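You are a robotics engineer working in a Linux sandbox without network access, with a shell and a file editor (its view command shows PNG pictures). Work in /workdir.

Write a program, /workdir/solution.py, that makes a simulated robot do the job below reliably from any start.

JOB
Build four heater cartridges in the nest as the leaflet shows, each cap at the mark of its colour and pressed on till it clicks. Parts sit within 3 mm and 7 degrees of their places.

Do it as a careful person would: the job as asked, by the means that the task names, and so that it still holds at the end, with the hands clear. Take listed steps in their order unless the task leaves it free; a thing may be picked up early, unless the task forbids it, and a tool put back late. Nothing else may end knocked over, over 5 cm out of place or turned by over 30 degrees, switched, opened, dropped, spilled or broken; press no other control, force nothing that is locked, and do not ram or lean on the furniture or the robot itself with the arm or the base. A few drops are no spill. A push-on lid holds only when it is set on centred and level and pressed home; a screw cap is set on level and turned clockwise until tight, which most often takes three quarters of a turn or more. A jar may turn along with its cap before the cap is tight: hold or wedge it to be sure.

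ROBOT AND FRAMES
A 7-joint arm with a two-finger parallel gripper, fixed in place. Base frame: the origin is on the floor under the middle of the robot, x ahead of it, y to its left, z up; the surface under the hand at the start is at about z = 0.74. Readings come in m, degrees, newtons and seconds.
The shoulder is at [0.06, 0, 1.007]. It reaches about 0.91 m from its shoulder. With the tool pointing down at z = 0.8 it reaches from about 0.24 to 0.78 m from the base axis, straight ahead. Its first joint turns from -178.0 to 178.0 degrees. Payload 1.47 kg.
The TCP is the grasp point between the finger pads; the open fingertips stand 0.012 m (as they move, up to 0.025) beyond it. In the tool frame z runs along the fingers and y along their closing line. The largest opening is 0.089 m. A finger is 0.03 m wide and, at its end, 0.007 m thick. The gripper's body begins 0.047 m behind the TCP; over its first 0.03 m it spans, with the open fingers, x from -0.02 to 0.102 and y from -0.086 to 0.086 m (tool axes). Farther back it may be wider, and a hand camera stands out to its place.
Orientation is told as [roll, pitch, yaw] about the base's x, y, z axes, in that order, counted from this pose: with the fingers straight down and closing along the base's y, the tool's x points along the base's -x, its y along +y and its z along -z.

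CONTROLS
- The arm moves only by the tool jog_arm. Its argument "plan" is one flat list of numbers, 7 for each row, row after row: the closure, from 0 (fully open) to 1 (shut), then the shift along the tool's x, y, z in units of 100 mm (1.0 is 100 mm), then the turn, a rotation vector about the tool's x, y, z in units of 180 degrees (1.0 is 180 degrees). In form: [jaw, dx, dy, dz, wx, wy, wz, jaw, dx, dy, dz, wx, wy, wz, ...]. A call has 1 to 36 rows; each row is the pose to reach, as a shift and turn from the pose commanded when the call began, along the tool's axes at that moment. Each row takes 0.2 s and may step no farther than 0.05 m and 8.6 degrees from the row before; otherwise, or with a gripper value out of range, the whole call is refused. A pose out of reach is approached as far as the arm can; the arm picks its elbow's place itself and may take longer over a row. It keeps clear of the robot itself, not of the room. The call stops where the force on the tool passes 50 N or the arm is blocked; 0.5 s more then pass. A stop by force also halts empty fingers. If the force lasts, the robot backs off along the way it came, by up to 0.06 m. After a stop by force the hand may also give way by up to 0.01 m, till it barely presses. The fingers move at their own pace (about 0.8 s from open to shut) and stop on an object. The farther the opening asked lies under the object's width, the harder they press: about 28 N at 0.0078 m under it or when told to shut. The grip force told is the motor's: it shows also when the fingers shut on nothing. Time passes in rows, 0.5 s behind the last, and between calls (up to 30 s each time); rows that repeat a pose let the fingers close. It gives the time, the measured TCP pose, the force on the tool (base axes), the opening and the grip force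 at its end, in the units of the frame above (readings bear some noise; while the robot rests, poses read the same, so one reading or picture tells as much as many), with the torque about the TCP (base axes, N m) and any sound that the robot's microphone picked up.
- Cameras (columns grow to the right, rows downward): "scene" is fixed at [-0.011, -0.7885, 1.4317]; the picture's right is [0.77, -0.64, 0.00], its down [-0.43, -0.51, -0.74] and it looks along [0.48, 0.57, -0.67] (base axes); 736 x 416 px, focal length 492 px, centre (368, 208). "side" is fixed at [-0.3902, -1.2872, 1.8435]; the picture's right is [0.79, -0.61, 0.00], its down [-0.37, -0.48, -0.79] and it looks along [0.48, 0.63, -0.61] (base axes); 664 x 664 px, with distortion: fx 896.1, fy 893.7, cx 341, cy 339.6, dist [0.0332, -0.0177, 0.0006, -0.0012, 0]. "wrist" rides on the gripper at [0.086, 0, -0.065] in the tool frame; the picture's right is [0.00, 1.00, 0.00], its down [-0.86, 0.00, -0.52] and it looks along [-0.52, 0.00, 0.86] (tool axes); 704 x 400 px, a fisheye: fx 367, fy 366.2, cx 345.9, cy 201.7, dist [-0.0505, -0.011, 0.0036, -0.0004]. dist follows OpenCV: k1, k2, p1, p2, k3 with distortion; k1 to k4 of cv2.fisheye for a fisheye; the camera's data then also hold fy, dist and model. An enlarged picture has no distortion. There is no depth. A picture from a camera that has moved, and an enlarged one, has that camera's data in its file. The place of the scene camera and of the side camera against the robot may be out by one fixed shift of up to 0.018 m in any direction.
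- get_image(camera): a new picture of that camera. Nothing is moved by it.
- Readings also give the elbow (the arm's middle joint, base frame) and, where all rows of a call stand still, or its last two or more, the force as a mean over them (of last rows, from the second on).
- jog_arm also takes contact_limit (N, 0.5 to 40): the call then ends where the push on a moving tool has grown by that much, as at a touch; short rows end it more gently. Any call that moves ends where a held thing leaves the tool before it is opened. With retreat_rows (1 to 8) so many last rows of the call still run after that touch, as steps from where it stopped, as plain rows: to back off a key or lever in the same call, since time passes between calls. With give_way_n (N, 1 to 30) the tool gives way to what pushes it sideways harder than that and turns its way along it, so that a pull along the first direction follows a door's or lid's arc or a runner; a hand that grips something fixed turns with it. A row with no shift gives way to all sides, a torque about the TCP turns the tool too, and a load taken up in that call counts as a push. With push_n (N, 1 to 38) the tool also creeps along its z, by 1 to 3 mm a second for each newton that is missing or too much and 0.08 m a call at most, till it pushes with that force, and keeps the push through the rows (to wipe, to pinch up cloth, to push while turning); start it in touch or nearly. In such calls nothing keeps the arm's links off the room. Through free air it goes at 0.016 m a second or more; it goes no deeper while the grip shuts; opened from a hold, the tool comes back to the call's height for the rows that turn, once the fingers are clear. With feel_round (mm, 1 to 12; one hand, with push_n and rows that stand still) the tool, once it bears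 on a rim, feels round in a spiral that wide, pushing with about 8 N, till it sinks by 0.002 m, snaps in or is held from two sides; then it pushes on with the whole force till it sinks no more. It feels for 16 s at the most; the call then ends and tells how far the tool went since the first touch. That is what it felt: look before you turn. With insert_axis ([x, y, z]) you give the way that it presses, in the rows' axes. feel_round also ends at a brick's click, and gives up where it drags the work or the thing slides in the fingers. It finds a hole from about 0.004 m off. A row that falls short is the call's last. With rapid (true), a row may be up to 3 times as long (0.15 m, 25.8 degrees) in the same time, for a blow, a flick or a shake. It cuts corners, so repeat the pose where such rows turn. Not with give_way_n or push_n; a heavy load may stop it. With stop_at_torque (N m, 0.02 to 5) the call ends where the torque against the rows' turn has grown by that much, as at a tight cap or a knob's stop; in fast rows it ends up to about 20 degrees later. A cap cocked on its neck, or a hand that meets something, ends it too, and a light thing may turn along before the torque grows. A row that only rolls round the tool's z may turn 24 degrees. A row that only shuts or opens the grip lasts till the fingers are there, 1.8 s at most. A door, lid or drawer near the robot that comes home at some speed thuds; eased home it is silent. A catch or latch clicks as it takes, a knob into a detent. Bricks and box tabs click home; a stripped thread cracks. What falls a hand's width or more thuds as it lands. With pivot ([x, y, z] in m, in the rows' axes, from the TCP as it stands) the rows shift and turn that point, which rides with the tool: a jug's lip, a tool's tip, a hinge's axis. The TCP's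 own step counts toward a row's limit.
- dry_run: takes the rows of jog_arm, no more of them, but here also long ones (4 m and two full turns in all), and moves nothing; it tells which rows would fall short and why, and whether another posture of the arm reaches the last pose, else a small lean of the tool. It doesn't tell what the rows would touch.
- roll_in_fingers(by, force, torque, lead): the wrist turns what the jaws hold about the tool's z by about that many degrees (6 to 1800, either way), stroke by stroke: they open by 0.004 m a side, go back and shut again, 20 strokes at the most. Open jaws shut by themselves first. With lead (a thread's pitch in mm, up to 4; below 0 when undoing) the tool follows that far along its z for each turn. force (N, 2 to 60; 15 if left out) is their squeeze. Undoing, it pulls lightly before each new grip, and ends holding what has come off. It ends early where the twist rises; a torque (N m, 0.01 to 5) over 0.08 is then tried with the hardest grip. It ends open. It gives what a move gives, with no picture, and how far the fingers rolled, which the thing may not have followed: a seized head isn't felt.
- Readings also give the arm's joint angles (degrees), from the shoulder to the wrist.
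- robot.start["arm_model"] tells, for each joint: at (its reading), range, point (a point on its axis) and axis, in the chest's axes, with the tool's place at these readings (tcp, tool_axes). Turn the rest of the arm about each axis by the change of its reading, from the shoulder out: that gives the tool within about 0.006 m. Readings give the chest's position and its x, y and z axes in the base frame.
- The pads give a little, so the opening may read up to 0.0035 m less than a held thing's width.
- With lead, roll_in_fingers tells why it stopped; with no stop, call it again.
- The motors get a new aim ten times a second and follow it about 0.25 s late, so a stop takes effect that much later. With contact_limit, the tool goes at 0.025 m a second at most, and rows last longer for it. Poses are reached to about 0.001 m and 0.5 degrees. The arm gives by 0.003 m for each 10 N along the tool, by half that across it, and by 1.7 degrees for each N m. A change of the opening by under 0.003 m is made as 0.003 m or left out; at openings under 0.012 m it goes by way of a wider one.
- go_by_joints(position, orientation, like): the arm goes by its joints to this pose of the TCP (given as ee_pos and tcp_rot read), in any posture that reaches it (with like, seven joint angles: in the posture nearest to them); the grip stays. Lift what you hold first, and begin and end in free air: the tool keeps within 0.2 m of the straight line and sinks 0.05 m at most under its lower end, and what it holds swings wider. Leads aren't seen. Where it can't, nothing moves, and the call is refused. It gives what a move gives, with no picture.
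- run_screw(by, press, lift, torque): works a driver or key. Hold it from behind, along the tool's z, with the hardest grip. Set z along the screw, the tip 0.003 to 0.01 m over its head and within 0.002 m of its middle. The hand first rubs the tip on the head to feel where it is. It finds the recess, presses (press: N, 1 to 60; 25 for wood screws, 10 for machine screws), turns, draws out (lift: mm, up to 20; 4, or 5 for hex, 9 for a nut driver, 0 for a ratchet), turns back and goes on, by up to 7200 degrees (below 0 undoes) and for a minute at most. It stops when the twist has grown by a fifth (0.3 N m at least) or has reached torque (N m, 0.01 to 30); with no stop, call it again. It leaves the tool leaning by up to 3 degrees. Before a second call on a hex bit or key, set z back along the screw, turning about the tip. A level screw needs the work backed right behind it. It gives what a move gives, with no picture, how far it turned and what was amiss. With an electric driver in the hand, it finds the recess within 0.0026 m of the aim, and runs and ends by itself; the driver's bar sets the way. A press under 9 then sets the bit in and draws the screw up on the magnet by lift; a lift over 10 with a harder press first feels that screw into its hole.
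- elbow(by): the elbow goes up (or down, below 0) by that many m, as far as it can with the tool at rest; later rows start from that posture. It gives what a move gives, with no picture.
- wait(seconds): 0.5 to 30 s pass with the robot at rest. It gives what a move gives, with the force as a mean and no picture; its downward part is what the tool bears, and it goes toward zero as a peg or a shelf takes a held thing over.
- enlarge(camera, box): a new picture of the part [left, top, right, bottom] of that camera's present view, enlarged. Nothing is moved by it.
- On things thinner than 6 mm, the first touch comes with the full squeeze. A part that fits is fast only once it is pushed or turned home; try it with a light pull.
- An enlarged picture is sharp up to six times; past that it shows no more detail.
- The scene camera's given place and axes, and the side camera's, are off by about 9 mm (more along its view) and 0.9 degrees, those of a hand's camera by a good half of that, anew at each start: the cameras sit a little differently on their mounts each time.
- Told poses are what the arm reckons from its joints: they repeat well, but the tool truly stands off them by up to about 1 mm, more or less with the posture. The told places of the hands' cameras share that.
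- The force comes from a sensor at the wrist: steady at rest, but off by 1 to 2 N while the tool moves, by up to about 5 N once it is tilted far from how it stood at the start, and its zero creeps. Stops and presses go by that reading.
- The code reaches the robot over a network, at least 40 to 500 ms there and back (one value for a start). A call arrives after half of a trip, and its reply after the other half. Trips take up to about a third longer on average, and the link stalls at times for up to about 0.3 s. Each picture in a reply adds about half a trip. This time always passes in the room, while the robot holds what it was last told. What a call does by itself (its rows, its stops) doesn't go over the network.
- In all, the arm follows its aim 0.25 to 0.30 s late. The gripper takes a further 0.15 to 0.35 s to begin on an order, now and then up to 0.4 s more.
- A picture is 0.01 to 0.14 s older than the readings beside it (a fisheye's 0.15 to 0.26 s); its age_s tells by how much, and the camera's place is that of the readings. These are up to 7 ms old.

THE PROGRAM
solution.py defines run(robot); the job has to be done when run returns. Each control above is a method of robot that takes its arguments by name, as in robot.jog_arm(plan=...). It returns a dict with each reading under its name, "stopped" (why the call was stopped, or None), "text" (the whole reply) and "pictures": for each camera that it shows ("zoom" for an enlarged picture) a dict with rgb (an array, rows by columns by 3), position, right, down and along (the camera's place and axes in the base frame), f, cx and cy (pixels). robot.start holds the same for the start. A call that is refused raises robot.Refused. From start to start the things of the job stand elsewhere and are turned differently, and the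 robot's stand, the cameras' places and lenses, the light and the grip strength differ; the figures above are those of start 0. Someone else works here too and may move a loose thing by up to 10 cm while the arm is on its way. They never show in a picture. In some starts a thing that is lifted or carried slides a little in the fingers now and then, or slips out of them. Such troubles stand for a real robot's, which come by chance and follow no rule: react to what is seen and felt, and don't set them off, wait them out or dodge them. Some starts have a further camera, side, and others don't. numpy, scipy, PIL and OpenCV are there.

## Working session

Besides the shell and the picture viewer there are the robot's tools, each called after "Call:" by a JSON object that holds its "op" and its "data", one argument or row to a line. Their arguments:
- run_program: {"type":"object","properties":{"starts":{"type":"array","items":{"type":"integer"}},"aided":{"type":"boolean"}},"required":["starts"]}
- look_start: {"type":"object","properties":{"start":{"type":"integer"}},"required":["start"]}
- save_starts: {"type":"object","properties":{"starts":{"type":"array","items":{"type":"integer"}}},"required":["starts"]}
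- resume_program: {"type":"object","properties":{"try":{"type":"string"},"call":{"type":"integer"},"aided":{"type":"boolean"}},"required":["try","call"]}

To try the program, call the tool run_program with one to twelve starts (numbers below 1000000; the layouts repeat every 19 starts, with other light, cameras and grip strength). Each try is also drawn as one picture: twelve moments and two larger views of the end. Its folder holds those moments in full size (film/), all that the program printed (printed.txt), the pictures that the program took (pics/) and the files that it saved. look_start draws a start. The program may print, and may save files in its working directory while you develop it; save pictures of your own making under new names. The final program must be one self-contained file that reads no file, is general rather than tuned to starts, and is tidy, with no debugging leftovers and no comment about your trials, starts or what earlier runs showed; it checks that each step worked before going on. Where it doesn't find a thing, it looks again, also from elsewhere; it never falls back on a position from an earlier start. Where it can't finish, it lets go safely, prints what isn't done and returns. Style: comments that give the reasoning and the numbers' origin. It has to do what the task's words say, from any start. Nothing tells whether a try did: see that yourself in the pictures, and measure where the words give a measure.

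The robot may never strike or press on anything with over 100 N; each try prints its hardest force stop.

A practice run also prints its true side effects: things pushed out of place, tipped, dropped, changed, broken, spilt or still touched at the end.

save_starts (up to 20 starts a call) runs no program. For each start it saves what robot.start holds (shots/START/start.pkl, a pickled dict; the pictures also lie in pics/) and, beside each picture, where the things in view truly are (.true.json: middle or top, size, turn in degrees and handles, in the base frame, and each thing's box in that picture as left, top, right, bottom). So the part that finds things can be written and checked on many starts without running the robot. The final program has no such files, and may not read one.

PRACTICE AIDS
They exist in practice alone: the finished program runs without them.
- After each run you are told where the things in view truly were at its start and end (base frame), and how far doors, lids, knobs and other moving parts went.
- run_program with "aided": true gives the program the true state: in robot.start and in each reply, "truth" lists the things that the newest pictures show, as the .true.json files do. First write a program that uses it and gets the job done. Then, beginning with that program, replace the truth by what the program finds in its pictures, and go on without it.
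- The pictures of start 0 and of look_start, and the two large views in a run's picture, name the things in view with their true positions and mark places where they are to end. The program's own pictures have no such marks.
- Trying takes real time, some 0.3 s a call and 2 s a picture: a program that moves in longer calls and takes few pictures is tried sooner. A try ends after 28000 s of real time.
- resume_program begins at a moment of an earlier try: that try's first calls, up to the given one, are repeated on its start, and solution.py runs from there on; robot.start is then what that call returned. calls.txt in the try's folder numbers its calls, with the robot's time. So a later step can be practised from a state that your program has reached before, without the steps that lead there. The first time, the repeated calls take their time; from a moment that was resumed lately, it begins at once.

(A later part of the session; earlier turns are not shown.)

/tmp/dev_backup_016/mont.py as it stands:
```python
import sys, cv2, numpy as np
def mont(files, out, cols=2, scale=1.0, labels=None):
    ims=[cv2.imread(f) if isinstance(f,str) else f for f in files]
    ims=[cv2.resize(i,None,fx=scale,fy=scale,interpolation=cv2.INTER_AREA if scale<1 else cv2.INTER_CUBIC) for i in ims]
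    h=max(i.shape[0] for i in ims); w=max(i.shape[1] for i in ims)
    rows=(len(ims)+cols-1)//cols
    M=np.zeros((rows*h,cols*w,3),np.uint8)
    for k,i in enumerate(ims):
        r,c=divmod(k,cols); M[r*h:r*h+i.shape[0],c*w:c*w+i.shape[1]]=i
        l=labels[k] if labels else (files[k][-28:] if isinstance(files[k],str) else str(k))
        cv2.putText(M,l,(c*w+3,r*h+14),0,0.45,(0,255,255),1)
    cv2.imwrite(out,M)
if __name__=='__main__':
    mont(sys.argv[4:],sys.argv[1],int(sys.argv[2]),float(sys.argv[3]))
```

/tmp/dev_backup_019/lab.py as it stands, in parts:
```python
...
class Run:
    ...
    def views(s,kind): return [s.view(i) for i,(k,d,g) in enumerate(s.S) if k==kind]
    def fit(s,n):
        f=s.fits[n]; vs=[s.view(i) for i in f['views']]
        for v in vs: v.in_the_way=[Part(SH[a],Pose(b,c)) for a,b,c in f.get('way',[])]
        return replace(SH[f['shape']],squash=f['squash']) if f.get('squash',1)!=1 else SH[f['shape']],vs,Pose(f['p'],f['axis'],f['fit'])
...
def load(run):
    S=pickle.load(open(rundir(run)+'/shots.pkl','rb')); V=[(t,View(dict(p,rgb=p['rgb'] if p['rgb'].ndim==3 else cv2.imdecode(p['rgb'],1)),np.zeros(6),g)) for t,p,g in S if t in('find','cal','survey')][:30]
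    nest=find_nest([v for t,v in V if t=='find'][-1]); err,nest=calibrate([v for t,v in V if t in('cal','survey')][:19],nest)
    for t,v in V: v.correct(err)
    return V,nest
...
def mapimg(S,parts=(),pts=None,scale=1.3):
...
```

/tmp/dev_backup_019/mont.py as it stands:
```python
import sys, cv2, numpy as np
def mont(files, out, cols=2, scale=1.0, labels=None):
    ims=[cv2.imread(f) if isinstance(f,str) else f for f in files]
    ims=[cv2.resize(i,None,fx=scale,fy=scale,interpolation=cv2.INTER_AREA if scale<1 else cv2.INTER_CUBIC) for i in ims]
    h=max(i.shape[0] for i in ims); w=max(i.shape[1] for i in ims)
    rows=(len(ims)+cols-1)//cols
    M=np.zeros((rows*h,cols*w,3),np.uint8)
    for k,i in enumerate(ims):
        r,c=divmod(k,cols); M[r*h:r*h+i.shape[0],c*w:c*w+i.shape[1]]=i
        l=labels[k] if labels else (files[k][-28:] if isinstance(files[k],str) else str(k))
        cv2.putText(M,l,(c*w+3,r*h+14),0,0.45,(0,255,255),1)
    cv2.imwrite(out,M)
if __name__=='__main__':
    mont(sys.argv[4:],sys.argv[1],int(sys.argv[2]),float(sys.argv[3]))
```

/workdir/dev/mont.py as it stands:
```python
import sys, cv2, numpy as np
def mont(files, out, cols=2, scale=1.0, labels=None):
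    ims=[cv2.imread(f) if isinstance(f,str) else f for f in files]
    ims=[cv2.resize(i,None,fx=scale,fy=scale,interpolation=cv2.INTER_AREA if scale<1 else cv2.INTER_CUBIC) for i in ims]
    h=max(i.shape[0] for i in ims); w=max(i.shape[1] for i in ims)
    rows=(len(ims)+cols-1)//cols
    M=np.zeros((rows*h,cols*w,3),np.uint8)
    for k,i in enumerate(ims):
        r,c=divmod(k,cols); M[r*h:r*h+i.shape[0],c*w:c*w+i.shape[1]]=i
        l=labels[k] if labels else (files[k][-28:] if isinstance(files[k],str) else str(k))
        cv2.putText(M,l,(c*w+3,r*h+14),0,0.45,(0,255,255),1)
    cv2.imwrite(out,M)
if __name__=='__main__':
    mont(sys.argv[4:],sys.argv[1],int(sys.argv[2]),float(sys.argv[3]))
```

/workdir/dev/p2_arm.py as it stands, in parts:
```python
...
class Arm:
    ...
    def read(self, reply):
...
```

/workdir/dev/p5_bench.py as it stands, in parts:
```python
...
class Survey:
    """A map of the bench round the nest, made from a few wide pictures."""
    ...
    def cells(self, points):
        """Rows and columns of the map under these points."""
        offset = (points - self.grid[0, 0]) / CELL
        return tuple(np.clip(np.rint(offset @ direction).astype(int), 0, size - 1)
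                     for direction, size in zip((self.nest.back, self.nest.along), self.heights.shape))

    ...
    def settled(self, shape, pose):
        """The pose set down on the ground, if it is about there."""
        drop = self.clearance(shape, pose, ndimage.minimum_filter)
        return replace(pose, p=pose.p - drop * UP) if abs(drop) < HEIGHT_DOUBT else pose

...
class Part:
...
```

```bash
cd /workdir && sed -n 1,300p dev/p7_build.py
```

```text
# ---------------------------------------------------------------------------
# The work itself
# ---------------------------------------------------------------------------
class Eyes:
    """The wrist camera."""

    def __init__(self, robot, arm):
        self.robot, self.arm = robot, arm
        self.lens = robot.get_image(camera="wrist")["pictures"]["wrist"]
        self.mount_error = np.zeros(6)

    def view(self, picture):
        view = View(picture, self.mount_error, self.arm.gap)
        self.arm.agree_with(view)
        return view

    def keep_still(self):
        """The arm follows 0.3 s late, and a picture is up to 0.26 s older than the place told with it."""
        self.arm.read(self.robot.wait(seconds=0.5))

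    def wide(self):
        self.keep_still()
        return self.view(self.robot.get_image(camera="wrist")["pictures"]["wrist"])

    def close_up(self, parts, margin):
        """An enlarged picture that takes in these parts and a margin round them."""
        self.keep_still()
        right, down, along = (self.arm.R @ CAMERA_AXES).T
        now = View(dict(self.lens, position=self.arm.p + self.arm.R @ CAMERA_AT, right=right, down=down, along=along),
                   self.mount_error, self.arm.gap)
        points, radii = (np.concatenate(values) for values in
                         zip(*(part.shape.spine(part.pose.p, part.pose.axis) for part in parts)))
        pixels = now.project(points + (radii + margin)[:, None] * np.array([right, -right, down, -down])[:, None])
        low, high = pixels.min((0, 1)), pixels.max((0, 1))
        size = np.array(self.lens["rgb"].shape[1::-1])
        half = np.clip((high - low).max(), 60, size[1] - 2) / 2
        middle = np.clip((low + high) / 2, half, size - half)
        box = [*(middle - half).tolist(), *(middle + half).tolist()]
        return self.view(self.robot.enlarge(camera="wrist", box=box)["pictures"]["zoom"])


class Builder:
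    OVERVIEW = 0.30         # the TCP's height over the bench at which the hand clears the leaflet
    HOVER = 35 * MM         # from a grip back to where the part is looked at
    GOOD_FIT = 0.45         # in close-ups true parts fit by 0.55 to 0.98, wrong poses by under 0.4
    ATTEMPTS = 10

    def __init__(self, robot):
        self.arm = Arm(robot)
        self.eyes = Eyes(robot, self.arm)
        self.nest = self.survey = None
        self.stacks = {}        # the parts that are built in, for each colour
        self.loose = []         # the parts that were seen lying about
        self.failures = []      # reaches that did not work out
        self.held = self.hold = None
        self.in_work = None     # the shape and the colour being built in

    # ----- getting about -----

    def built(self):
        return [part for stack in self.stacks.values() for part in stack]

    def known(self):
        return self.loose + self.built()

    def planner(self, without=None):
        parts = [part for part in self.known() if part is not without]
        return Planner(self.arm.model, self.survey, parts, self.failures)

    def around(self, point):
        """The known things that may hide a part at this point."""
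        things = self.loose + [part for colour in self.stacks for part in self.in_nest(colour)]
        return [part for part in things if apart(part.middle, point) < 0.1]

    def overview(self, target):
        """The tool's pose high over the bench with the camera looking at a point from above."""
        shoulder = self.arm.model.shoulder
        distance, direction = apart(target, shoulder), azimuth(target - shoulder)
        camera = np.clip(distance, 0.40, 0.66)
        # With a lean of 31 degrees the camera looks straight down, from 0.04 m beyond the TCP and
        # 0.4 m over the bench. 8 degrees less keep the point away from the fingers in the picture.
        lean = 23 + np.degrees(np.arctan2(distance - camera, 0.4))
        return (at_height(shoulder + (camera - 0.04) * heading(direction), BENCH + self.OVERVIEW),
                hand_facing(direction, lean))

    def expect_held(self):
        """Empty jaws stand at the opening asked with no force, or are shut on each other."""
        for _ in range(2):
            if not self.held or (self.arm.grip_force > 1.5 and self.arm.gap > self.hold.width / 2):
                return
            self.arm.set_opening(self.arm.opening)
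        lost, self.held = self.held, None
        raise Trouble(f"the {lost.shape.name} is not in the fingers")

    def feel(self, move, *pose, **options):
        """Runs a move and gives the reason if it was stopped. The robot's own alarm that a
        part has left the fingers can be false, so the grip decides that."""
        for _ in range(4):
            stopped = move(*pose, **options)
            self.expect_held()
            if "left the tool" not in (stopped or ""):
                break
        return stopped

    def go(self, move, *pose):
        stopped = self.feel(move, *pose)
        if stopped:
            raise Trouble(f"the arm was stopped on its way: {stopped}")

    def swing(self, p, R):
        self.go(self.arm.swing, p, R, self.arm.model.solve(p[None], R[None])[0][0])

    def travel(self, p, R, may_detour=True):
        """Up, across and down to a pose in free air."""
        arm, shoulder, load = self.arm, self.arm.model.shoulder, []
        if self.held:
            spine, radii = self.held.shape.spine(self.hold.p, self.hold.axis)
            load = [spine + radii[:, None] * side for side in (X, -X, UP, -UP)]
        passage = Passage(Room(self.survey, self.known()), arm, load)
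        start, end = passage.ends(p, R, 15 * MM)
        q = arm.model.solve(end[None], R[None])[0][0]
        turns = np.array([arm.R, *arm.joint_path(q)[1][1:-1], R])
        straight = passage.raised(np.linspace(start, end, len(turns)), turns, 15 * MM)
        near = np.abs(q - arm.joints).max() < 0.3
        swing = None if near else passage.swing(p, R)
        if swing:
            start, end, q = swing
            if start[2] > arm.p[2] + 2 * MM:
                self.go(arm.move, start)
            self.go(arm.swing, end, R, q)
        elif may_detour and not (passage.clear(straight, turns) and apart(straight, shoulder).min() > 0.24):
            between = azimuth(arm.p + p - 2 * shoulder)
            self.travel(at_height(shoulder + 0.4 * heading(between), BENCH + 0.25), hand_facing(between), False)
            self.travel(p, R, False)
        else:
            corners = [0, -1] if near else slice(None)
            self.go(arm.follow, [*zip(straight[corners], turns[corners]), (p, R)])
        if np.linalg.norm(arm.p - p) > 1.5 * MM:
            self.go(arm.move, p, R)
        if np.linalg.norm(arm.p - p) > 4 * MM or angle_between(arm.R[:, 2], R[:, 2]) > 3:
            raise Trouble("the arm did not get to where it was sent")

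    # ----- finding things -----

    def find_the_nest(self):
        """Looks round till the nest is found and the camera calibrated on it."""
        problem = "the nest is nowhere to be seen"
        for distance, direction in itertools.product((0.36, 0.5, 0.65), (15, -15, -45, 45, 75)):
            try:
                self.swing(*self.overview(self.arm.model.shoulder + distance * heading(direction)))
                self.nest = find_nest(self.eyes.wide())
                if self.nest:
                    return self.calibrate_on_nest()
            except Trouble as trouble:
                problem = str(trouble)
                self.arm.move(at_height(self.arm.p, BENCH + self.OVERVIEW))
        raise GiveUp(problem)

    def calibrate_on_nest(self):
        """Gives the pictures of the whole bench that were taken on the way."""
        # Turning and leaning the hand about the marks tells the camera's shift from its tilt.
        marks, views = np.mean(list(self.nest.marks.values()), axis=0), []
        for facing, lean, distance in ((0, 25, 0.27), (-60, 0, 0.21), (-120, 20, 0.25), (-50, -15, 0.27),
                                       (0, 0, 0.20), (50, 25, 0.21), (120, 0, 0.23), (65, -10, 0.28)):
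            R = hand_facing(azimuth(self.nest.back) + facing, lean)
            self.swing(marks - R @ (CAMERA_AT + distance * CAMERA_AXES[:, 2]), R)
            views.append(self.eyes.wide())
        self.go(self.arm.move, at_height(self.arm.p, BENCH + self.OVERVIEW))
        from_above = self.look_over_bench()
        self.eyes.mount_error, self.nest = calibrate(views + from_above, self.nest)
        self.stacks = {colour: [] for colour in self.nest.bores}
        return from_above

    def look_over_bench(self, shift=0.0):
        """Wide pictures that show every place within reach at least twice."""
        self.arm.set_opening(FULL_OPENING)
        views = []
        for along, back in ((-0.14, 0.14), (-0.38, 0.08), (-0.36, -0.14), (-0.18, -0.19), (0, -0.21), (0.2, -0.19),
                            (0.44, -0.18), (0.32, -0.03), (0.52, 0.1), (0.3, 0.16), (0.1, 0.06)):
            pose = self.overview(self.nest.point(along + shift, back + shift / 2, 0))
            (self.travel if self.survey else self.swing)(*pose)
            views.append(self.eyes.wide())
        return views

    def missing(self, shape):
        return [colour for colour, stack in self.stacks.items() if len(stack) <= STEPS.index(shape)]

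    def lacking(self, shape):
        """How many parts of this shape are not accounted for."""
        return len(self.missing(shape)) - sum(part.shape is shape for part in self.loose)

    def take_stock(self, views):
        """Maps the bench and accounts for the parts still needed. What has moved is looked at closely."""
        before, first = self.loose, self.survey and self.survey.first
        self.survey, self.loose = Survey(views, self.nest, first), []
        doubtful = []
        for shape in (CAP, SHELL, WICK, CONTACT, UNIT):
            others = []
            for part in self.survey.ready_parts(shape, self.known() + doubtful) if self.lacking(shape) else []:
                same = [old for old in before if old.shape is shape and apart(old.pose.p, part.pose.p) < 5 * MM
                        and angle_between(old.pose.axis, part.pose.axis) < 15]
                laid_out = not first and part.upright and self.survey.trays[self.survey.cells(part.pose.p)]
                if self.lacking(shape) and (same or laid_out):
                    self.loose += same[:1] or [part]
                else:
                    others.append(part)
            doubtful += others[:self.lacking(shape)]
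        for trials in itertools.chain(([part] for part in doubtful), self.hiding_places()):
            if trials:
                self.inspect(trials)
        self.survey.slim()

    def hiding_places(self):
        """While parts are lacking: for one likely place after the other, what might lie there."""
        def at(spot):
            return [Part(shape, Pose(spot + shape.to_middle * UP, UP)) for shape in STEPS if self.lacking(shape)]

        def unknown(spot):
            return not any(part.covers(spot) for part in self.known())

        if any(map(self.lacking, STEPS)) and self.in_work:
            yield from map(at, itertools.islice(filter(unknown, self.survey.newcomers()), 6))
            # Caught in the mouth of the bore that it was meant for.
            shape, colour = self.in_work
            yield at(self.nest.bores[colour] + ((shape.seat + 25) * MM - shape.to_middle) * UP)
        for shape in STEPS:
            for part in self.survey.suspects(shape, self.known())[:6] if self.lacking(shape) else []:
                yield [part] if self.lacking(shape) and unknown(part.middle) else []

    def inspect(self, trials):
        """Looks closely, from two sides, at a place where one of these parts may be, and books what is there."""
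        middle, views = trials[0].middle, []
        sideways = np.cross(UP, unit_vector(at_height(middle - self.arm.model.shoulder, 0)))
        for side in (0.09, -0.09):
            self.travel(*self.overview(middle + side * sideways))
            views.append(self.eyes.close_up(trials, 35 * MM))
            views[-1].in_the_way = self.around(middle)
        part = max((self.measured(trial, views) for trial in trials), key=lambda part: part.pose.fit)
        trace("inspect", part.shape, views, part.pose) #DEV
        if self.believable(part):
            self.loose.insert(0, part)
        return part in self.loose

    def believable(self, part):
        """What is built or booked already has round edges too, and must not be taken for another part."""
        under = [other for other in self.known() if other.covers(part.middle)]
        twin = any(other.shape is part.shape and np.linalg.norm(other.middle - part.middle) < 10 * MM
                   for other in under)
        sunk = any(apart(other.pose.p, part.middle) < 12 * MM and part.middle[2] < other.pose.p[2]
                   for stack in self.stacks.values() for other in stack
                   if len(stack) != STEPS.index(part.shape) or part.pose.axis[2] < 0.9)
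        inside = self.survey.clearance(part.shape, part.pose, ndimage.minimum_filter) < -NEST_HEIGHT
        return part.pose.fit > (0.6 if under else self.GOOD_FIT) and not (twin or sunk or inside)

    def measured(self, trial, views):
        """The part that fits these close views best, starting from a guess at it."""
        shape = trial.shape
        starts = search(shape, views, [trial.pose], (X, Y, UP), 6 * MM, 1.5 * MM)
        pose = best_fit(shape, views, starts, reach=2 * MM)
        pose.fit = self.agreement(shape, views, pose)
        # A shell's outline is the same end for end, so a known direction is kept.
        if pose.fit < (0.5 if shape in (SHELL, UNIT) else 0.75):
            other = any_pose(shape, views, trial.middle)
            other.fit = self.agreement(shape, views, other)
            pose = max(pose, other, key=lambda pose: pose.fit)
        # A wick is the same both ways up, and a shell that stands shows which end is open.
        if shape in (SHELL, WICK) and pose.axis[2] < (-0.7 if shape is SHELL else 0):
            pose = pose.end_for_end(shape)
        if shape is SHELL and pose.axis[2] > 0.7 and not looks_open(views[0], pose):
            pose = pose.end_for_end(shape)
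        return Part(shape, self.survey.settled(shape, pose), cap_colour(views[0], pose) if shape is CAP else "")

    @staticmethod
    def agreement(shape, views, pose):
        """The worst fit in any view, each allowed the millimetre by which the arm may stand off."""
        return min(refine(shape, [view], pose, view.axes.T[:2], reach=1.2 * MM).fit for view in views)

    def choose(self, shape, colour):
        """A part for this bore, with the plan for it. If none is in sight, looks anew from other places."""
        problem = f"no {colour + ' ' if shape is CAP else ''}{shape.name} is to be seen"
        for shift in (None, 0.06, -0.06, 0):
            if shift is not None:
                self.take_stock(self.look_over_bench(shift))
            for part in self.loose:
                if part.shape is shape and part.colour in ("", colour):
                    try:
                        return part, *self.planner(without=part).plan(part, self.nest.bores[colour])
                    except Trouble as trouble:
                        problem = str(trouble)
        raise GiveUp(problem)

    # ----- handling -----

    def pick(self, part, reach):
        """Looks at the part from just above, takes it and lifts it free."""
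        arm, shape, hold = self.arm, part.shape, reach.hold
        self.failures.append(reach)     # till it has worked
        arm.set_opening(hold.opening)
```

```bash
cd /workdir && sed -n 300,570p dev/p7_build.py
```

```text
        arm.set_opening(hold.opening)
        self.travel(reach.p + self.HOVER * way_out(reach.R), reach.R)
        self.loose.remove(part)
        view = self.eyes.close_up([part], 10 * MM)
        view.in_the_way = self.around(part.middle)
        starts = search(shape, [view], [part.pose], (X, Y), 8 * MM)
        # Two views gave a lying part's height and slope better than this one can.
        pose = best_fit(shape, [view], starts, (X, Y, UP) if part.upright else (X, Y), tipping=False)
        trace("pick", shape, [view], pose) #DEV
        if pose.fit < self.GOOD_FIT or (shape is CAP and cap_colour(view, pose) != part.colour):
            raise Trouble(f"the {shape.name} is no longer where it was seen")
        if shape is SHELL and part.upright and not looks_open(view, pose):
            raise Trouble("the shell stands upside down")
        p, R = hold.tool_pose_near(pose, reach.R)
        self.go(arm.move, p + 0.6 * self.HOVER * way_out(R), R)
        if arm.move(p, R, contact_limit=5) and np.linalg.norm(arm.p - p) > 2 * MM:
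            raise Trouble(f"the fingers met something {np.linalg.norm(arm.p - p) / MM:.0f} mm short of the {shape.name}")
        arm.set_opening(max(hold.width - shape.squeeze * MM, 0))
        print(f"    grip {arm.gap / MM:.1f} {arm.grip_force} f {arm.force}") #DEV
        self.held, self.hold = part, hold
        self.expect_held()
        self.failures.pop()
        self.go(arm.move, p + self.HOVER * way_out(R), R)

    def let_go(self):
        self.held = None
        self.arm.set_opening(self.hold.width + 10 * MM)
        self.go(self.arm.move, self.arm.p + self.HOVER * way_out(self.arm.R))

    def pose_in_hand(self):
        return Pose(self.arm.p + self.arm.R @ self.hold.p, self.arm.R @ self.hold.axis)

    def lay_down(self, reach):
        """Lets the held part go where the reach has it, and sees how it has come to lie."""
        self.failures.append(reach)     # till it has worked
        self.travel(reach.p + 25 * MM * UP, reach.R)
        self.feel(self.arm.move, reach.p - 1.5 * MM * UP, reach.R, contact_limit=3)
        part = replace(self.held, pose=self.pose_in_hand())
        self.let_go()
        if not self.inspect([part]):
            raise Trouble(f"the {part.shape.name} did not stay where it was laid")
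        self.failures.pop()

    def put_down(self):
        """Frees the fingers of what they still hold: on a free spot if they can, else right below."""
        for _ in range(2):
            try:
                if self.held:
                    planner = self.planner()
                    laying = planner.laying(self.hold, planner.lies(self.held.shape))
                    if laying.cost < np.inf:
                        self.lay_down(laying)
            except Trouble as trouble:
                print(f"while putting a part down: {trouble}")
        if self.held:
            self.arm.move(at_height(self.arm.p, self.nest.bench), contact_limit=3)
            self.held = None
            self.arm.set_opening(self.arm.gap + 10 * MM)

    def clear_hand(self):
        """After trouble: puts down what is still held, and backs the fingers out of where they are."""
        self.put_down()
        if self.arm.move(self.arm.p + self.HOVER * way_out(self.arm.R)):
            # Rows are blocked close to the robot's own body, from where its joints still find a way.
            above = self.arm.p + 0.15 * UP
            self.swing(above, hand_facing(azimuth(above - self.arm.model.shoulder)))

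    def in_nest(self, colour):
        """The nest's body round a bore and what is built into it."""
        return [Part(BLOCK, Pose(self.nest.bores[colour], UP))] + self.stacks[colour]

    def held_shape(self):
        shape = self.held.shape
        return replace(shape, squash=self.arm.gap / self.hold.width) if shape is WICK else shape

    def see_held(self, colour):
        """Measures the hold anew; gives the picture, and whether the part has moved in the fingers.
        Between flat pads it can only slide and swivel."""
        shape, told = self.held_shape(), self.pose_in_hand()
        mouth = Pose(self.nest.bores[colour] + SHELL.seat * MM * UP * bool(self.stacks[colour]), UP)
        view = self.eyes.close_up([Part(shape, told), Part(BORE, mouth)], 8 * MM)
        view.in_the_way = self.in_nest(colour)
        R, told = view.tool_R, self.pose_in_hand()
        starts = search(shape, [view], [told], (R[:, 0], R[:, 2]), 4 * MM, keep=2)
        pose = best_fit(shape, [view], starts, tipping=False)
        swivelled = refine(shape, [view], pose, (X, Y, UP), [np.cross(told.axis, R[:, 1])])
        if swivelled.fit < 0.6:
            guesses = [Pose(told.p, turn(R[:, 1], angle) @ told.axis) for angle in range(-48, 49, 4)]
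            for start in search(shape, [view], guesses, (R[:, 0], R[:, 2]), 18 * MM, 1.2 * MM, keep=5):
                other = refine(shape, [view], start, (X, Y, UP), [np.cross(start.axis, R[:, 1])])
                swivelled = max(swivelled, other, key=lambda pose: pose.fit)
        if swivelled.fit > pose.fit + 0.02:
            pose = swivelled
        trace("held", shape, [view], pose) #DEV
        if pose.fit < self.GOOD_FIT:
            raise Trouble(f"the {shape.name} is not to be made out in the fingers")
        # The distance from the camera is told by the part's size alone, and that is good to a percent
        # or two. While the part shows where it should, the known hold is the better guess for it.
        sight = unit_vector(told.p - view.eye)
        if np.linalg.norm(np.cross(pose.p - told.p, sight)) < 1.2 * MM:
            pose.p = pose.p - 0.7 * ((pose.p - told.p) @ sight) * sight
        self.hold = replace(self.hold, p=(pose.p - view.tool_p) @ R, axis=pose.axis @ R)
        return view, np.linalg.norm(pose.p - told.p) > 3 * MM or angle_between(pose.axis, told.axis) > 4

    def see_target(self, colour, view):
        """The point that the held part's axis must go through. Seen in the same picture as the
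        part, the arm's own error of up to a millimetre drops out."""
        shape, stack = self.held.shape, self.stacks[colour]
        guide = stack[0 if shape in (WICK, UNIT) else -1] if stack else Part(BORE, Pose(self.nest.bores[colour], UP))
        view.in_the_way = [part for part in self.in_nest(colour) if part is not guide]
        view.in_the_way.append(Part(shape, self.pose_in_hand()))
        pose = refine(guide.shape, [view], guide.pose, (X, Y), reach=1 * MM)
        trace("target", guide.shape, [view], pose) #DEV
        if pose.fit < self.GOOD_FIT or apart(pose.p, guide.pose.p) > 2.5 * MM:
            pose = guide.pose
        return pose.p + (WIRE_END * pose.axis if shape is CONTACT else 0)

    def insert(self, colour):
        """Brings the held part over its bore, lines it up by sight and lowers it by feel."""
        arm, shape, bore, stack = self.arm, self.held.shape, self.nest.bores[colour], self.stacks[colour]
        top = bore[2] + (0, SHELL.seat * MM, SHELL.seat * MM, WIRE_TOP, WIRE_TOP)[len(stack)]
        over = Pose(at_height(bore, top + 12 * MM + shape.below), UP)
        nudges = [(0, 0), (0, 0), (1, 0), (-1, 0), (0, 1), (0, -1), (2, 0), (-2, 0)]
        planned = None
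        for _ in range(14):
            if planned is None or abs(self.hold.tilt - planned.hold.tilt) > 6:
                planned, = self.planner().insertions(shape, [self.hold], bore)
                if planned.cost == np.inf or not -40 < self.hold.tilt < 100:
                    raise Trouble(f"the {shape.name} has swivelled too far in the fingers")
            self.travel(*self.hold.tool_pose_near(over, planned.R))
            view, moved = self.see_held(colour)
            if moved:
                continue
            if not nudges:
                break
            facing = unit_vector(at_height(np.cross(arm.R[:, 1], UP), 0))
            target = self.see_target(colour, view) + 0.7 * MM * np.array(nudges.pop(0)) @ [facing, arm.R[:, 1]]
            p, R = self.hold.tool_pose_near(Pose(at_height(target, over.p[2] - 6 * MM), UP), arm.R)
            self.go(arm.move, p, R)
            lowest = release_height(shape, self.hold, bore)
            on_seat = lowest < bore[2] + (shape.seat + 1) * MM
            bottom = p - (over.p[2] - 6 * MM - lowest + 2 * MM * on_seat) * UP
            self.feel(arm.move, bottom, R, contact_limit=shape.push)
            short = self.pose_in_hand().p[2] - lowest
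            print(f"    lowered: short {short / MM:.1f} aim-bore {((target - bore)[:2] / MM).round(1)} err {((arm.p - bottom)[:2] / MM).round(1)} f {arm.force} {arm.clicked}") #DEV
            # A part that caught on an edge may have slid in the fingers instead of stopping the hand.
            if short < (CAP_PROUD if shape is CAP else 3 * MM) and not self.see_held(colour)[1]:
                self.let_go()
                return
            self.go(arm.move, p, R)
        raise Trouble(f"the {shape.name} does not go in")

    def see_seated(self, shape, colour):
        """Looks into the bore; gives the part's pose if it is there, seated or standing proud."""
        seat = seated_pose(shape, self.nest.bores[colour])
        R = hand_facing(azimuth(self.nest.back))
        self.travel(at_height(seat.p - 0.03 * self.nest.back, self.nest.bench + 0.15), R)
        view = self.eyes.close_up([Part(shape, seat)], 12 * MM)
        view.in_the_way = self.in_nest(colour)
        # Higher up, the rim of the shell can pass for a part, so the fit has to be better there.
        for heights, least_fit in (((0, 2), 0.58), (range(4, 40, 4), 0.68)):
            guesses = [Pose(seat.p + height * MM * UP, UP) for height in heights]
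            starts = search(shape, [view], guesses, (X, Y, UP), 2.1 * MM, 0.7 * MM)
            pose = best_fit(shape, [view], starts, tipping=False, reach=0.7 * MM)
            trace("seated", shape, [view], pose, f"off {((pose.p - seat.p) / MM).round(1)}") #DEV
            if pose.fit > least_fit and apart(pose.p, seat.p) < 2.5 * MM and (shape is not SHELL or looks_open(view, pose)):
                return best_fit(shape, [view], [pose], tipping=shape is UNIT, reach=0.5 * MM)
        return None

    def press_cap(self, cap):
        """Presses on both sides of the brass contact with the fingertips, harder and harder, till it clicks."""
        arm, R = self.arm, hand_facing(azimuth(self.nest.back))
        arm.set_opening(19 * MM)
        touch = cap.p + fingertip(19 * MM) * UP
        self.travel(touch + 10 * MM * UP, R)
        unloaded = arm.force
        arm.move(touch - 6 * MM * UP, R, contact_limit=3)
        start, pressed = arm.p, np.zeros(3)
        for _ in range(16):
            force = arm.force - unloaded
            print(f"    press {force.round(1)} {((arm.p - start) / MM).round(1)} {arm.clicked}") #DEV
            if arm.clicked or force[2] > 44:
                break
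            # The arm gives about 0.4 mm for each N, and strays sideways as it does; that is taken back.
            step = at_height(start - arm.p + 0.1 * MM * force, -np.clip(0.3 * (48 - force[2]), 0.8, 2.5) * MM)
            pressed += step
            if arm.move(arm.p + step):
                break
        arm.move(arm.p - pressed)
        arm.move(start + 15 * MM * UP, R)
        return arm.clicked

    def finish_part(self, shape, colour):
        """Checks that the part is in its place, a cap pressed on, and books it; tells whether it is there."""
        pose = self.see_seated(shape, colour)
        if pose and shape is CAP and not self.arm.clicked:
            if not self.press_cap(pose):
                raise GiveUp("it does not click")
            pose = self.see_seated(shape, colour)
        seat = seated_pose(shape, self.nest.bores[colour])
        if not pose or pose.p[2] > seat.p[2] + 3 * MM:
            return False
        self.stacks[colour].append(Part(shape, Pose(seat.p, pose.axis)))
        return True

    def fit_part(self, shape, colour):
        """One part from where it lies into its place, or to where it can be taken better."""
        part, pick, laying = self.choose(shape, colour)
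        print(f"{shape.name} {colour}: at {part.pose.p.round(4)} {part.pose.axis.round(2)} fit {part.pose.fit:.2f} tilt {pick.hold.tilt:.0f} {(pick.hold.p / MM).round()} cost {pick.cost:.1f} {'lay %.1f' % laying.cost if laying else ''}") #DEV
        self.pick(part, pick)
        if laying:
            self.lay_down(laying)
            return
        self.insert(colour)
        if not self.finish_part(shape, colour):
            raise Trouble(f"the {shape.name} is not in its place")

    def build_in(self, shape, colour):
        """Keeps at one part till it is in. After any trouble it finds out anew where things are."""
        self.in_work, self.arm.clicked, troubled = (shape, colour), False, False
        for _ in range(self.ATTEMPTS):
            try:
                if troubled:
                    self.clear_hand()
                    # A part that slipped out over its bore may well have fallen into it.
                    if self.finish_part(shape, colour):
                        return
                    self.take_stock(self.look_over_bench())
                    troubled = False
                self.fit_part(shape, colour)
                if colour not in self.missing(shape):
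                    return
            except Trouble as trouble:
                print(f"{colour} {shape.name}: {trouble}; looking again")
                troubled = True
        self.clear_hand()
        raise GiveUp(f"it is not in after {self.ATTEMPTS} attempts")

    def build(self):
        self.take_stock(self.find_the_nest())
        for step, shape in enumerate(STEPS):
            # From the right: a unit goes in with the hand on its side, over the shells still empty.
            for colour, stack in reversed(self.stacks.items()):
                try:
                    if len(stack) == step:
                        self.build_in(shape, colour)
                except GiveUp as reason:
                    print(f"{colour} {shape.name}: given up, as {reason}")

    def report(self):
        undone = {colour: [shape.name for shape in STEPS[len(self.stacks.get(colour, ())):]] for colour in HUES}
        for colour, names in undone.items():
            if names:
                print(f"Not done: the {colour} cartridge lacks its {', '.join(names)}.")
        if not any(undone.values()):
            print("All four cartridges are built.")


def run(robot):
    builder = Builder(robot)
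    try:
        builder.build()
    except (Trouble, GiveUp) as reason:
        print(f"Stopped, as {reason}")
    builder.put_down()
    builder.arm.move(at_height(builder.arm.p, BENCH + builder.OVERVIEW))
    builder.report()
```

```bash
cd /workdir && cat dev/lab.py dev/debug.py dev/ed.py; ls dev runs; cat dev/x_drops.py dev/x_scatter.py
```

```text
import pickle,json,glob,time,sys,os
sys.path.insert(0,'/workdir/dev')
for n in sorted(glob.glob('/workdir/dev/p[0-9]_*.py')): exec(compile(open(n).read(),n,'exec'))
from mont import mont
np.set_printoptions(suppress=True,linewidth=170,precision=4,legacy='1.25')
SH={s.name:s for s in STEPS+(BORE,BLOCK)}
def truth(st): return json.load(open(f'/workdir/shots/{st%19}/pics/000_side.true.json'))['things']
def rundir(run): return glob.glob(f'/workdir/runs/{int(run):03d}_*')[0] if str(run).isdigit() else f'/workdir/runs/{run}'
class Run:
    def __init__(s,run):
        s.dir=rundir(run); s.S=pickle.load(open(s.dir+'/shots.pkl','rb')); s.fits={d['n']:d for k,d,g in s.S if k=='fit'}; s.cache={}
        s.err=[d['err'] for k,d,g in s.S if k not in('fit','truth','mark') and 'err' in d][-1]
    def view(s,i):
        if i not in s.cache:
            k,d,g=s.S[i]; d=dict(d)
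            if d['rgb'].ndim<3: d['rgb']=cv2.imdecode(d['rgb'],1)
            s.cache[i]=View(d,s.err,g)
        return s.cache[i]
    def views(s,kind): return [s.view(i) for i,(k,d,g) in enumerate(s.S) if k==kind]
    def fit(s,n):
        f=s.fits[n]; vs=[s.view(i) for i in f['views']]
        for v in vs: v.in_the_way=[Part(SH[a],Pose(b,c)) for a,b,c in f.get('way',[])]
        return replace(SH[f['shape']],squash=f['squash']) if f.get('squash',1)!=1 else SH[f['shape']],vs,Pose(f['p'],f['axis'],f['fit'])
    def show(s,ns,out='/tmp/a.png',cols=3,scale=0.6,edges=False):
        ims=[];labels=[]
        for n in ns:
            sh,vs,pose=s.fit(n)
            for v in vs: ims.append(draw(sh,v,pose,edges=edges)); labels.append(f"#{n} {s.fits[n]['tag']} {pose.fit:.2f}")
        if os.path.exists(out): os.remove(out)
        mont(ims,out,cols,scale,labels)
def load(run):
    S=pickle.load(open(rundir(run)+'/shots.pkl','rb')); V=[(t,View(dict(p,rgb=p['rgb'] if p['rgb'].ndim==3 else cv2.imdecode(p['rgb'],1)),np.zeros(6),g)) for t,p,g in S if t in('find','cal','survey')][:30]
    nest=find_nest([v for t,v in V if t=='find'][-1]); err,nest=calibrate([v for t,v in V if t in('cal','survey')][:19],nest)
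    for t,v in V: v.correct(err)
    return V,nest
def draw(shape,v,pose,im=None,col=(0,0,255),edges=True):
    if im is None:
        im=v.rgb[...,::-1].copy()
        if edges:
            v.edges(1); e=np.linalg.norm(v.edge_maps['thin'],axis=2); im=np.maximum(im,(e*200).astype(np.uint8)[...,None]*np.array([1,1,0],np.uint8))
    o=Outline(shape,v,pose.p,pose.axis,1e-3); uv=v.project(pose.p+o.local@o.frames(pose.p[None],pose.axis[None])[0])
    for u in uv: cv2.circle(im,(int(u[0]*16),int(u[1]*16)),22 if o.scale>2500 else 8,col,-1,cv2.LINE_AA,4)
    return im
def start_of(st): return pickle.load(open(f'/workdir/shots/{st}/start.pkl','rb'))
def mapimg(S,parts=(),pts=None,scale=1.3):
    im=np.median([np.where(v.shows(S.grid)[...,None],v.sample(S.grid),np.nan) for v in S.views],0) if 0 else np.nanmedian([np.where(v.shows(S.grid)[...,None],v.sample(S.grid),np.nan) for v in S.views],0)
    im=np.nan_to_num(im).astype(np.uint8)[...,::-1].copy(); h=S.heights-S.nest.bench
    for lv,c in ((.002,(255,255,0)),(.02,(0,255,0)),(.05,(0,0,255)),(.15,(255,0,255))):
        cv2.drawContours(im,cv2.findContours((h>lv).astype(np.uint8),cv2.RETR_LIST,cv2.CHAIN_APPROX_NONE)[0],-1,c,1)
    for p in parts:
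        r,c=S.cells(p.shape.spine(p.pose.p,p.pose.axis)[0]); im[r,c]=(0,0,255)
    if pts is not None: r,c=S.cells(pts); im[r,c]=(0,255,255)
    return cv2.resize(im[::-1],None,fx=scale,fy=scale)
def cached(name):
    pics,err,n=pickle.load(open(glob.glob(f'/workdir/cache/{name}*')[0],'rb')); return [View(p,err,g) for p,g in pics],Nest(*n)
NAMES=[os.path.basename(f)[:-4] for f in sorted(glob.glob('/workdir/cache/*.pkl'))]


# ---- development only ----
import pickle, time, os, traceback
np.set_printoptions(suppress=True, linewidth=200, legacy='1.25')
_RD = []; _SH = []; _N = [0]; _T = [0]
def trace(tag, shape, views, pose, extra=''):
    _N[0] += 1
    v = views[0]
    hand = f" hand {((pose.p - v.tool_p) @ v.tool_R / MM).round(1)}" if tag == 'held' else ''
    print(f"  #{_N[0]} t{_T[0]:.0f} {tag} {shape.name} fit {pose.fit:.2f} p {pose.p.round(4)} off-vertical {angle_between(pose.axis, UP):.1f}{hand} {extra}")
    _SH.append(('fit', dict(n=_N[0], tag=tag, shape=shape.name, p=pose.p, axis=pose.axis, fit=pose.fit, views=[w.index for w in views], squash=shape.squash, way=[(q.shape.name, q.pose.p, q.pose.axis) for q in v.in_the_way]), None))
_view = Eyes.view
def _view2(self, picture):
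    v = _view(self, picture); v.index = len(_SH)
    kind = 'zoom' if picture.get('model') != 'fisheye' else _KIND[0]
    _SH.append((kind, dict(picture, rgb=cv2.imencode('.png', picture['rgb'])[1], err=self.mount_error), self.arm.gap)); return v
Eyes.view = _view2
_KIND = ['find']
_fn = find_nest
def find_nest(view):
    n = _fn(view)
    if n: _KIND[0] = 'cal'
    return n
_lob = Builder.look_over_bench
def _lob2(self, *a):
    _KIND[0] = 'survey'; return _lob(self, *a)
Builder.look_over_bench = _lob2
_ts = Builder.take_stock
def _ts2(self, *a):
    t = time.time(); _ts(self, *a)
    print('stock', ' '.join(sh.name + ':' + ','.join(f'{p.pose.fit:.2f}' for p in self.loose if p.shape is sh) for sh in STEPS), f'{time.time() - t:.0f}s nest {self.nest.middle.round(4)} err {(self.eyes.mount_error * 1e3).round(1)}')
Builder.take_stock = _ts2
_read = Arm.read
def _read2(self, reply):
    _T[0] = reply['t']; _RD.append([reply['t'], *reply['ee_pos'], *reply['tcp_rot'], *reply['joint angles'], *reply['force'], reply['finger_gap'], reply['grasp_force']])
    if reply.get('heard'): print('    heard', reply['heard'], reply['t'])
    if reply['stopped'] and 'as much as was asked' not in reply['stopped']: print('    STOP', reply['t'], reply['stopped'][:200])
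    return _read(self, reply)
Arm.read = _read2
_TRUTH = {}
class _Spy:
    def __init__(s, r): s._r = r
    def __getattr__(s, n):
        f = getattr(s._r, n)
        if n in ('get_image', 'enlarge'):
            def h(**k):
                r = f(**k)
                if r.get('truth'): _SH.append(('truth', r['truth'], None))
                return r
            return h
        if n != 'go_by_joints': return f
        def g(**k):
            try: return f(**k)
            except s._r.Refused as e:
                print('    go_by_joints no:', str(e)[:200], np.round(k['position'], 3), np.round(k['orientation']), np.round(k['like'])); raise
        return g
_run = run
def run(robot):
    import io, contextlib, sys
    log = open('log.txt', 'w', buffering=1); t = time.time(); err = None
    try:
        with contextlib.redirect_stdout(log): _run(_Spy(robot))
    except Exception:
        err = traceback.format_exc(); log.write(err)
    finally:
        log.close(); np.savetxt('reads.txt', np.array(_RD), fmt='%.4g'); pickle.dump(_SH, open('shots.pkl', 'wb'))
    L = [l.rstrip()[:110] for l in open('log.txt') if 'looking again' in l or 'Not done' in l or 'All four' in l or 'refused' in l or 'given up' in l or 'Stopped' in l]
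    import resource
    print(len(L), '\n'.join(L[-2:]), f'[{time.time() - t:.0f}s cpu {time.process_time():.0f}s {resource.getrusage(0).ru_maxrss >> 10} MB]')
    if err: print(err[-700:])
P1,P2,P3,P4,P5,P6,P7=[f'/workdir/dev/{n}.py' for n in('p1_parts','p2_arm','p3_view','p4_nest','p5_bench','p6_plan','p7_build')]
DBG='/workdir/dev/debug.py'
def sub(path,old,new,count=1):
    s=open(path).read(); assert old in s,(path,old[:80]); open(path,'w').write(s.replace(old,new,count))
def between(path,a,b,new):
    s=open(path).read(); i=s.index(a); j=s.index(b,i) if b else len(s); open(path,'w').write(s[:i]+new+s[j:])
dev:
base0.py
cal0.py
debug.py
e1.py
e2.py
e3.py
e4.py
e5.py
e6.py
ed.py
geo.py
geo2.py
lab.py
mkcache.py
mont.py
odd_eval.py
p1_parts.py
p2_arm.py
p3_view.py
p4_nest.py
p5_bench.py
p6_plan.py
p7_build.py
stock_eval.py
t1.py
t2.py
t3.py
t4.py
t5.py
t6.py
x_closeups.py
x_drops.py
x_scatter.py

runs:
001_start0
003_start0
005_start0
006_start0
007_start0
008_start0
009_start0
010_start10
010_start14
010_start15
010_start8
011_start0
012_start0
012_start2
013_start0
014_start1
014_start3
014_start4
014_start5
014_start6
014_start7
015_start10
015_start11
015_start12
015_start13
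015_start14
015_start15
015_start16
015_start17
015_start18
015_start3
015_start8
015_start9
016_start12
016_start13
016_start16
016_start9
017_start9
018_start9
019_start10
019_start12
019_start13
019_start14
019_start9
020_start47
020_start48
020_start50
020_start51
020_start52
020_start54

# experiment: let parts fall on their way to the nest
_rng = np.random.default_rng()
def _drop(self, colour, share):
    arm = self.arm; shape = self.held.shape; bore = self.nest.bores[colour]
    z = Room(self.survey, self.known()).ceiling + 0.02 + shape.below + _rng.uniform(0, 0.03) + (arm.p[2] - self.pose_in_hand().p[2])
    a = at_height(arm.p, z); b = at_height(bore, z)
    if share > 0.1: arm.move(a)
    else: a = arm.p; b = a + 0.03 * UP
    end = a + share * (b - a)
    poses = arm.line(end, arm.R, (arm.p, arm.R)); step = (end - a) / len(poses) * (share < 0.9)
    rows = arm.rows(poses); arm.opening = self.hold.width + 4 * MM
    rows = np.array(rows + arm.rows([(end + step * min(i, 2), arm.R) for i in (1, 2, 3)])).reshape(-1, 7)
    rows[-5:, 0] = rows[-1, 0]
    arm.read(arm.robot.jog_arm(plan=rows.ravel().tolist()))
    print('DROPPED', shape.name, round(share, 2), arm.p.round(3))
    arm.set_opening(max(self.hold.width - shape.squeeze * MM, 0))
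_insert = Builder.insert
_DONE = set()
def _insert2(self, colour):
    key = (self.held.shape.name, colour)
    if key not in _DONE and _rng.uniform() < 0.35:
        _DONE.add(key)
        _drop(self, colour, min(_rng.uniform(0.1, 1.1), 1)); self.expect_held()
    return _insert(self, colour)
Builder.insert = _insert2

# experiment: let every part fall on its way to the nest, then survey
_rng = np.random.default_rng()
def _drop(self, colour, share):
    arm = self.arm; shape = self.held.shape; bore = self.nest.bores[colour]
    z = self.room().ceiling + 0.02 + shape.below + _rng.uniform(0, 0.03) + (arm.p[2] - self.pose_in_hand().p[2])
    a = at_height(arm.p, z); b = at_height(bore, z)
    if share > 0.1: arm.move(a)
    else: a = arm.p; b = a + 0.03 * UP
    end = a + share * (b - a)
    poses = arm.line(end, arm.R, (arm.p, arm.R)); step = (end - a) / len(poses) * (share < 0.9)
    rows = arm.rows(poses); arm.opening = self.hold.width + 4 * MM
    rows = np.array(rows + arm.rows([(end + step * min(i, 2), arm.R) for i in (1, 2, 3)])).reshape(-1, 7)
    rows[-5:, 0] = rows[-1, 0]
    arm.read(arm.robot.jog_arm(plan=rows.ravel().tolist()))
    print('DROPPED', shape.name, round(share, 2), arm.p.round(3))
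    arm.set_opening(max(self.hold.width - shape.squeeze * MM, 0))
def _build(self):
    self.find_the_nest()
    for shape in _rng.permutation(np.array(STEPS, object)):
        for part in [p for p in self.loose if p.shape is shape][:3]:
            try:
                if shape is UNIT and not self.inspect(part): continue
                colour = _rng.choice(list(self.nest.bores))
                pick, laying = self.planner([part]).plan(part, self.nest.bores[colour])
                self.pick(part, pick); _drop(self, colour, _rng.uniform(0, 1)); self.held = None
                self.arm.move(at_height(self.arm.p, 0.93))
            except Trouble as t:
                print('trouble', t); self.held = None; self.arm.set_opening(self.arm.gap + 0.01); self.arm.move(at_height(self.arm.p, 0.93))
        _SH.append(('mark', shape.name, None))
        self.look_over_bench()
Builder.build = _build
```

```bash
cd /workdir && grep -n -i "contact" runs/020_start48/log.txt | tail -30; cat > /tmp/t48.py <<'EOF'
exec(open('/workdir/dev/lab.py').read())
r=Run('020_start48')
V,nest=load('020_start48')
sv=r.views('survey'); print(len(sv))
first=Survey(sv[:11],nest)
S=Survey(sv[-11:],nest,first)
sh,vs,pose=r.fit(110)
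print(pose)
part=Part(sh,S.settled(sh,pose))
im=mapimg(S,[part],scale=2)
cv2.imwrite('/tmp/b.png',im)
r_,c_=S.cells(pose.p)
print(((S.heights[r_-12:r_+13,c_-12:c_+13]-nest.bench)*1000).round().astype(int))
pickle.dump((S.heights,S.grid,pose,nest.middle),open('/tmp/s48.pkl','wb'))
EOF
rm -f /tmp/b.png; python3 /tmp/t48.py 2>&1 | grep -v Warn
```

```text
158:contact yellow: at [0.5111 0.0973 0.7558] [0. 0. 1.] fit 0.60 tilt -0 [ 0.  0. 18.] cost 0.0 
159:  #95 t867 pick contact fit 0.00 p [0.5195 0.0944 0.7646] off-vertical 0.0 
160:yellow contact: the contact is no longer where it was seen; looking again
161:  #96 t875 seated contact fit 0.29 p [0.4568 0.3168 0.8211] off-vertical 0.0 off [ 3.   3.9 -1.7]
162:  #97 t875 seated contact fit 0.29 p [0.4538 0.3179 0.8286] off-vertical 0.0 off [-0.   5.   5.9]
163:  #98 t933 inspect contact fit 0.85 p [0.5681 0.0264 0.7559] off-vertical 0.9 
164:stock shell: wick: unit: contact:0.85,0.59 cap:0.74,0.67,0.64,0.65 13s nest [0.4744 0.2924 0.7698] err [ 3.4 -5.2  1.3 -7.1  1.5 -1.8]
165:contact yellow: at [0.5681 0.0264 0.7559] [-0.01  0.01  1.  ] fit 0.85 tilt -0 [ 0.  0. 18.] cost 0.0 
166:  #99 t942 pick contact fit 0.96 p [0.5688 0.0265 0.7568] off-vertical 0.9 
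169:yellow contact: the contact is not in the fingers; looking again
170:  #100 t960 seated contact fit 0.27 p [0.4572 0.3166 0.8217] off-vertical 0.0 off [ 3.4  3.8 -1.1]
171:  #101 t960 seated contact fit 0.27 p [0.4591 0.3127 0.8275] off-vertical 0.0 off [ 5.3 -0.2  4.7]
172:  #102 t1019 inspect contact fit 0.58 p [0.4582 0.1371 0.7451] off-vertical 114.8 
173:stock shell: wick: unit: contact:0.58,0.59 cap:0.74,0.67,0.64,0.65 16s nest [0.4744 0.2924 0.7698] err [ 3.4 -5.2  1.3 -7.1  1.5 -1.8]
174:contact yellow: at [ 0.5897 -0.0444  0.7558] [0. 0. 1.] fit 0.59 tilt -0 [ 0.  0. 18.] cost 0.0 
175:  #103 t1034 pick contact fit 0.97 p [ 0.5901 -0.0447  0.7569] off-vertical 0.0 
177:  #104 t1047 held contact fit 0.77 p [0.4545 0.3127 0.8582] off-vertical 0.2 hand [-0.1 -0.2 18.9] 
180:  #106 t1052 held contact fit 0.78 p [0.4542 0.3124 0.8229] off-vertical 0.3 hand [-0.2 -0.3 18.9] 
181:  #107 t1059 seated contact fit 0.87 p [0.4542 0.3123 0.8232] off-vertical 0.0 off [ 0.4 -0.5  0.4]
182:  #108 t1116 inspect contact fit 0.59 p [0.4585 0.1372 0.7451] off-vertical 114.9 
183:stock shell: wick: unit: contact:0.59 cap:0.74,0.64,0.65,0.67 14s nest [0.4744 0.2924 0.7698] err [ 3.4 -5.2  1.3 -7.1  1.5 -1.8]
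184:  #109 t1178 inspect contact fit 0.58 p [0.4584 0.1373 0.7451] off-vertical 114.9 
185:stock shell: wick: unit: contact:0.58 cap:0.74,0.64,0.67,0.65 14s nest [0.4744 0.2924 0.7698] err [ 3.4 -5.2  1.3 -7.1  1.5 -1.8]
186:  #110 t1239 inspect contact fit 0.58 p [0.4583 0.1371 0.7451] off-vertical 114.8 
187:stock shell: wick: unit: contact:0.58 cap:0.74,0.67,0.64,0.65 15s nest [0.4744 0.2924 0.7698] err [ 3.4 -5.2  1.3 -7.1  1.5 -1.8]
188:red contact: given up, as there is no room or reach to take the contact
193:  #113 t1265 target contact fit 0.74 p [0.5356 0.2312 0.8228] off-vertical 0.0 
209:  #119 t1319 target contact fit 0.73 p [0.4942 0.2702 0.8228] off-vertical 0.0 
227:  #125 t1373 target contact fit 0.75 p [0.454  0.312  0.8228] off-vertical 0.0 
241:Not done: the red cartridge lacks its contact, cap.
77
Pose(p=array([0.4583, 0.1371, 0.7451]), axis=array([-0.1751, -0.8905, -0.4199]), fit=0.581075927734375)
[[ 0  0  0  0  0  0  0  0  0  0  0  0  0  0 16 16 16 16 16 16 16 16 16 16 16]
 [ 0  0  0  0  0  0  0  0  0  0  0  0  0  0 16 16 16 16 16 16 16 16 16 16 16]
 [ 0  0  0  0  0  0  0  0  0  0  0  0  0  0 16 16 16 16 16 16 16 16 16 16 16]
 [ 0  0  0  0  0  0  0  0  0  0  0  0  0  0 16 16 16 16 16 16 16 16 16 16  4]
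 [ 0  0  0  0  0  0  0  0  0  0  0  0  0  0 16 16 16 16 16 16 16 16 16 16  4]
 [ 0  0  0  0  0  0  0  0  0  0  0  0  0  0 16 16 16 16 16 16 16 16 16 16  4]
 [ 0  0  0  0  0  0  0  0  0  0  0  0  0  0 16 16 16 16 16 16 16 16 16 16  4]
 [ 0  0  0  0  0  0  0  0  0  0  0  0  0  0 16 16 16 16 16 16 16 16 16 16  4]
 [ 0  0  0  0  0  0  0  0  0  0  0  0  0  0 16 16 16 16 16 16 16 16 16 16  4]
 [ 0  0  0  0  0  0  0  0  0  0  0  0  0  0 16 16 16 16 16 16 16 16 16 16  4]
 [ 0  0  0  0  0  0  0  0  0  0  0  0  0  0 16 16 16 16 16 16 16 16 16 16  4]
 [ 0  0  0  0  0  0  0  0  0  0  0  0  0  0 16 16 16 16 16 16 16 16 16 16 16]
 [ 0  0  0  0  0  0  0  0  0  0  0  0  0  0 16 16 16 16 16 16 16 16 16 16 16]
 [ 0  0  0  0  0  0  0  0  0  0  0  0  0  0 16 16 16 16 16 16 16 16 16 16 16]
 [ 0  0  0  0  0  0  0  0  0  0  0  0  0  0  0 16 16 16 16 16 16 16 16 16 16]
 [ 0  0  0  0  0  0  0  0  0  0  0  0  0  0  0 16 16 16 16 16 16 16 16 16 16]
 [ 0  0  0  0  0  0  0  0  0  0  0  0  0  0  0 16 16 16 16 16 16 16 16 16 16]
 [ 0  0  0  0  0  0  0  0  0  0  0  0  0  0  0 16 16 16 16 16 16 16 16 16 16]
 [ 0  0  0  0  0  0  0  0  0  0  0  0  0  0  0 16 16 16 16 16 16 16 16 16 16]
 [ 0  0  0  0  0  0  0  0  0  0  0  0  0  0  0 16 16 16 16 16 16 16 16 16 16]
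 [ 0  0  0  0  0  0  0  0  0  0  0  0  0  0  0 16 16 16 16 16 16 16 16 16 16]
 [ 0  0  0  0  0  0  0  0  0  0  0  0  0  0  0 16 16 16 16 16 16 16 16 16 16]
 [ 0  0  0  0  0  0  0  0  0  0  0  0  0  0  0 16 16 16 16 16 16 16 16 16 16]
 [ 0  0  0  0  0  0  0  0  0  0  0  0  0  0  0 16 16 16 16 16 16 16 16 16 16]
 [ 0  0  0  0  0  0  0  0  0  0  0  0  0  0  0 16 16 16 16 16 16 16 16 16 16]]
```

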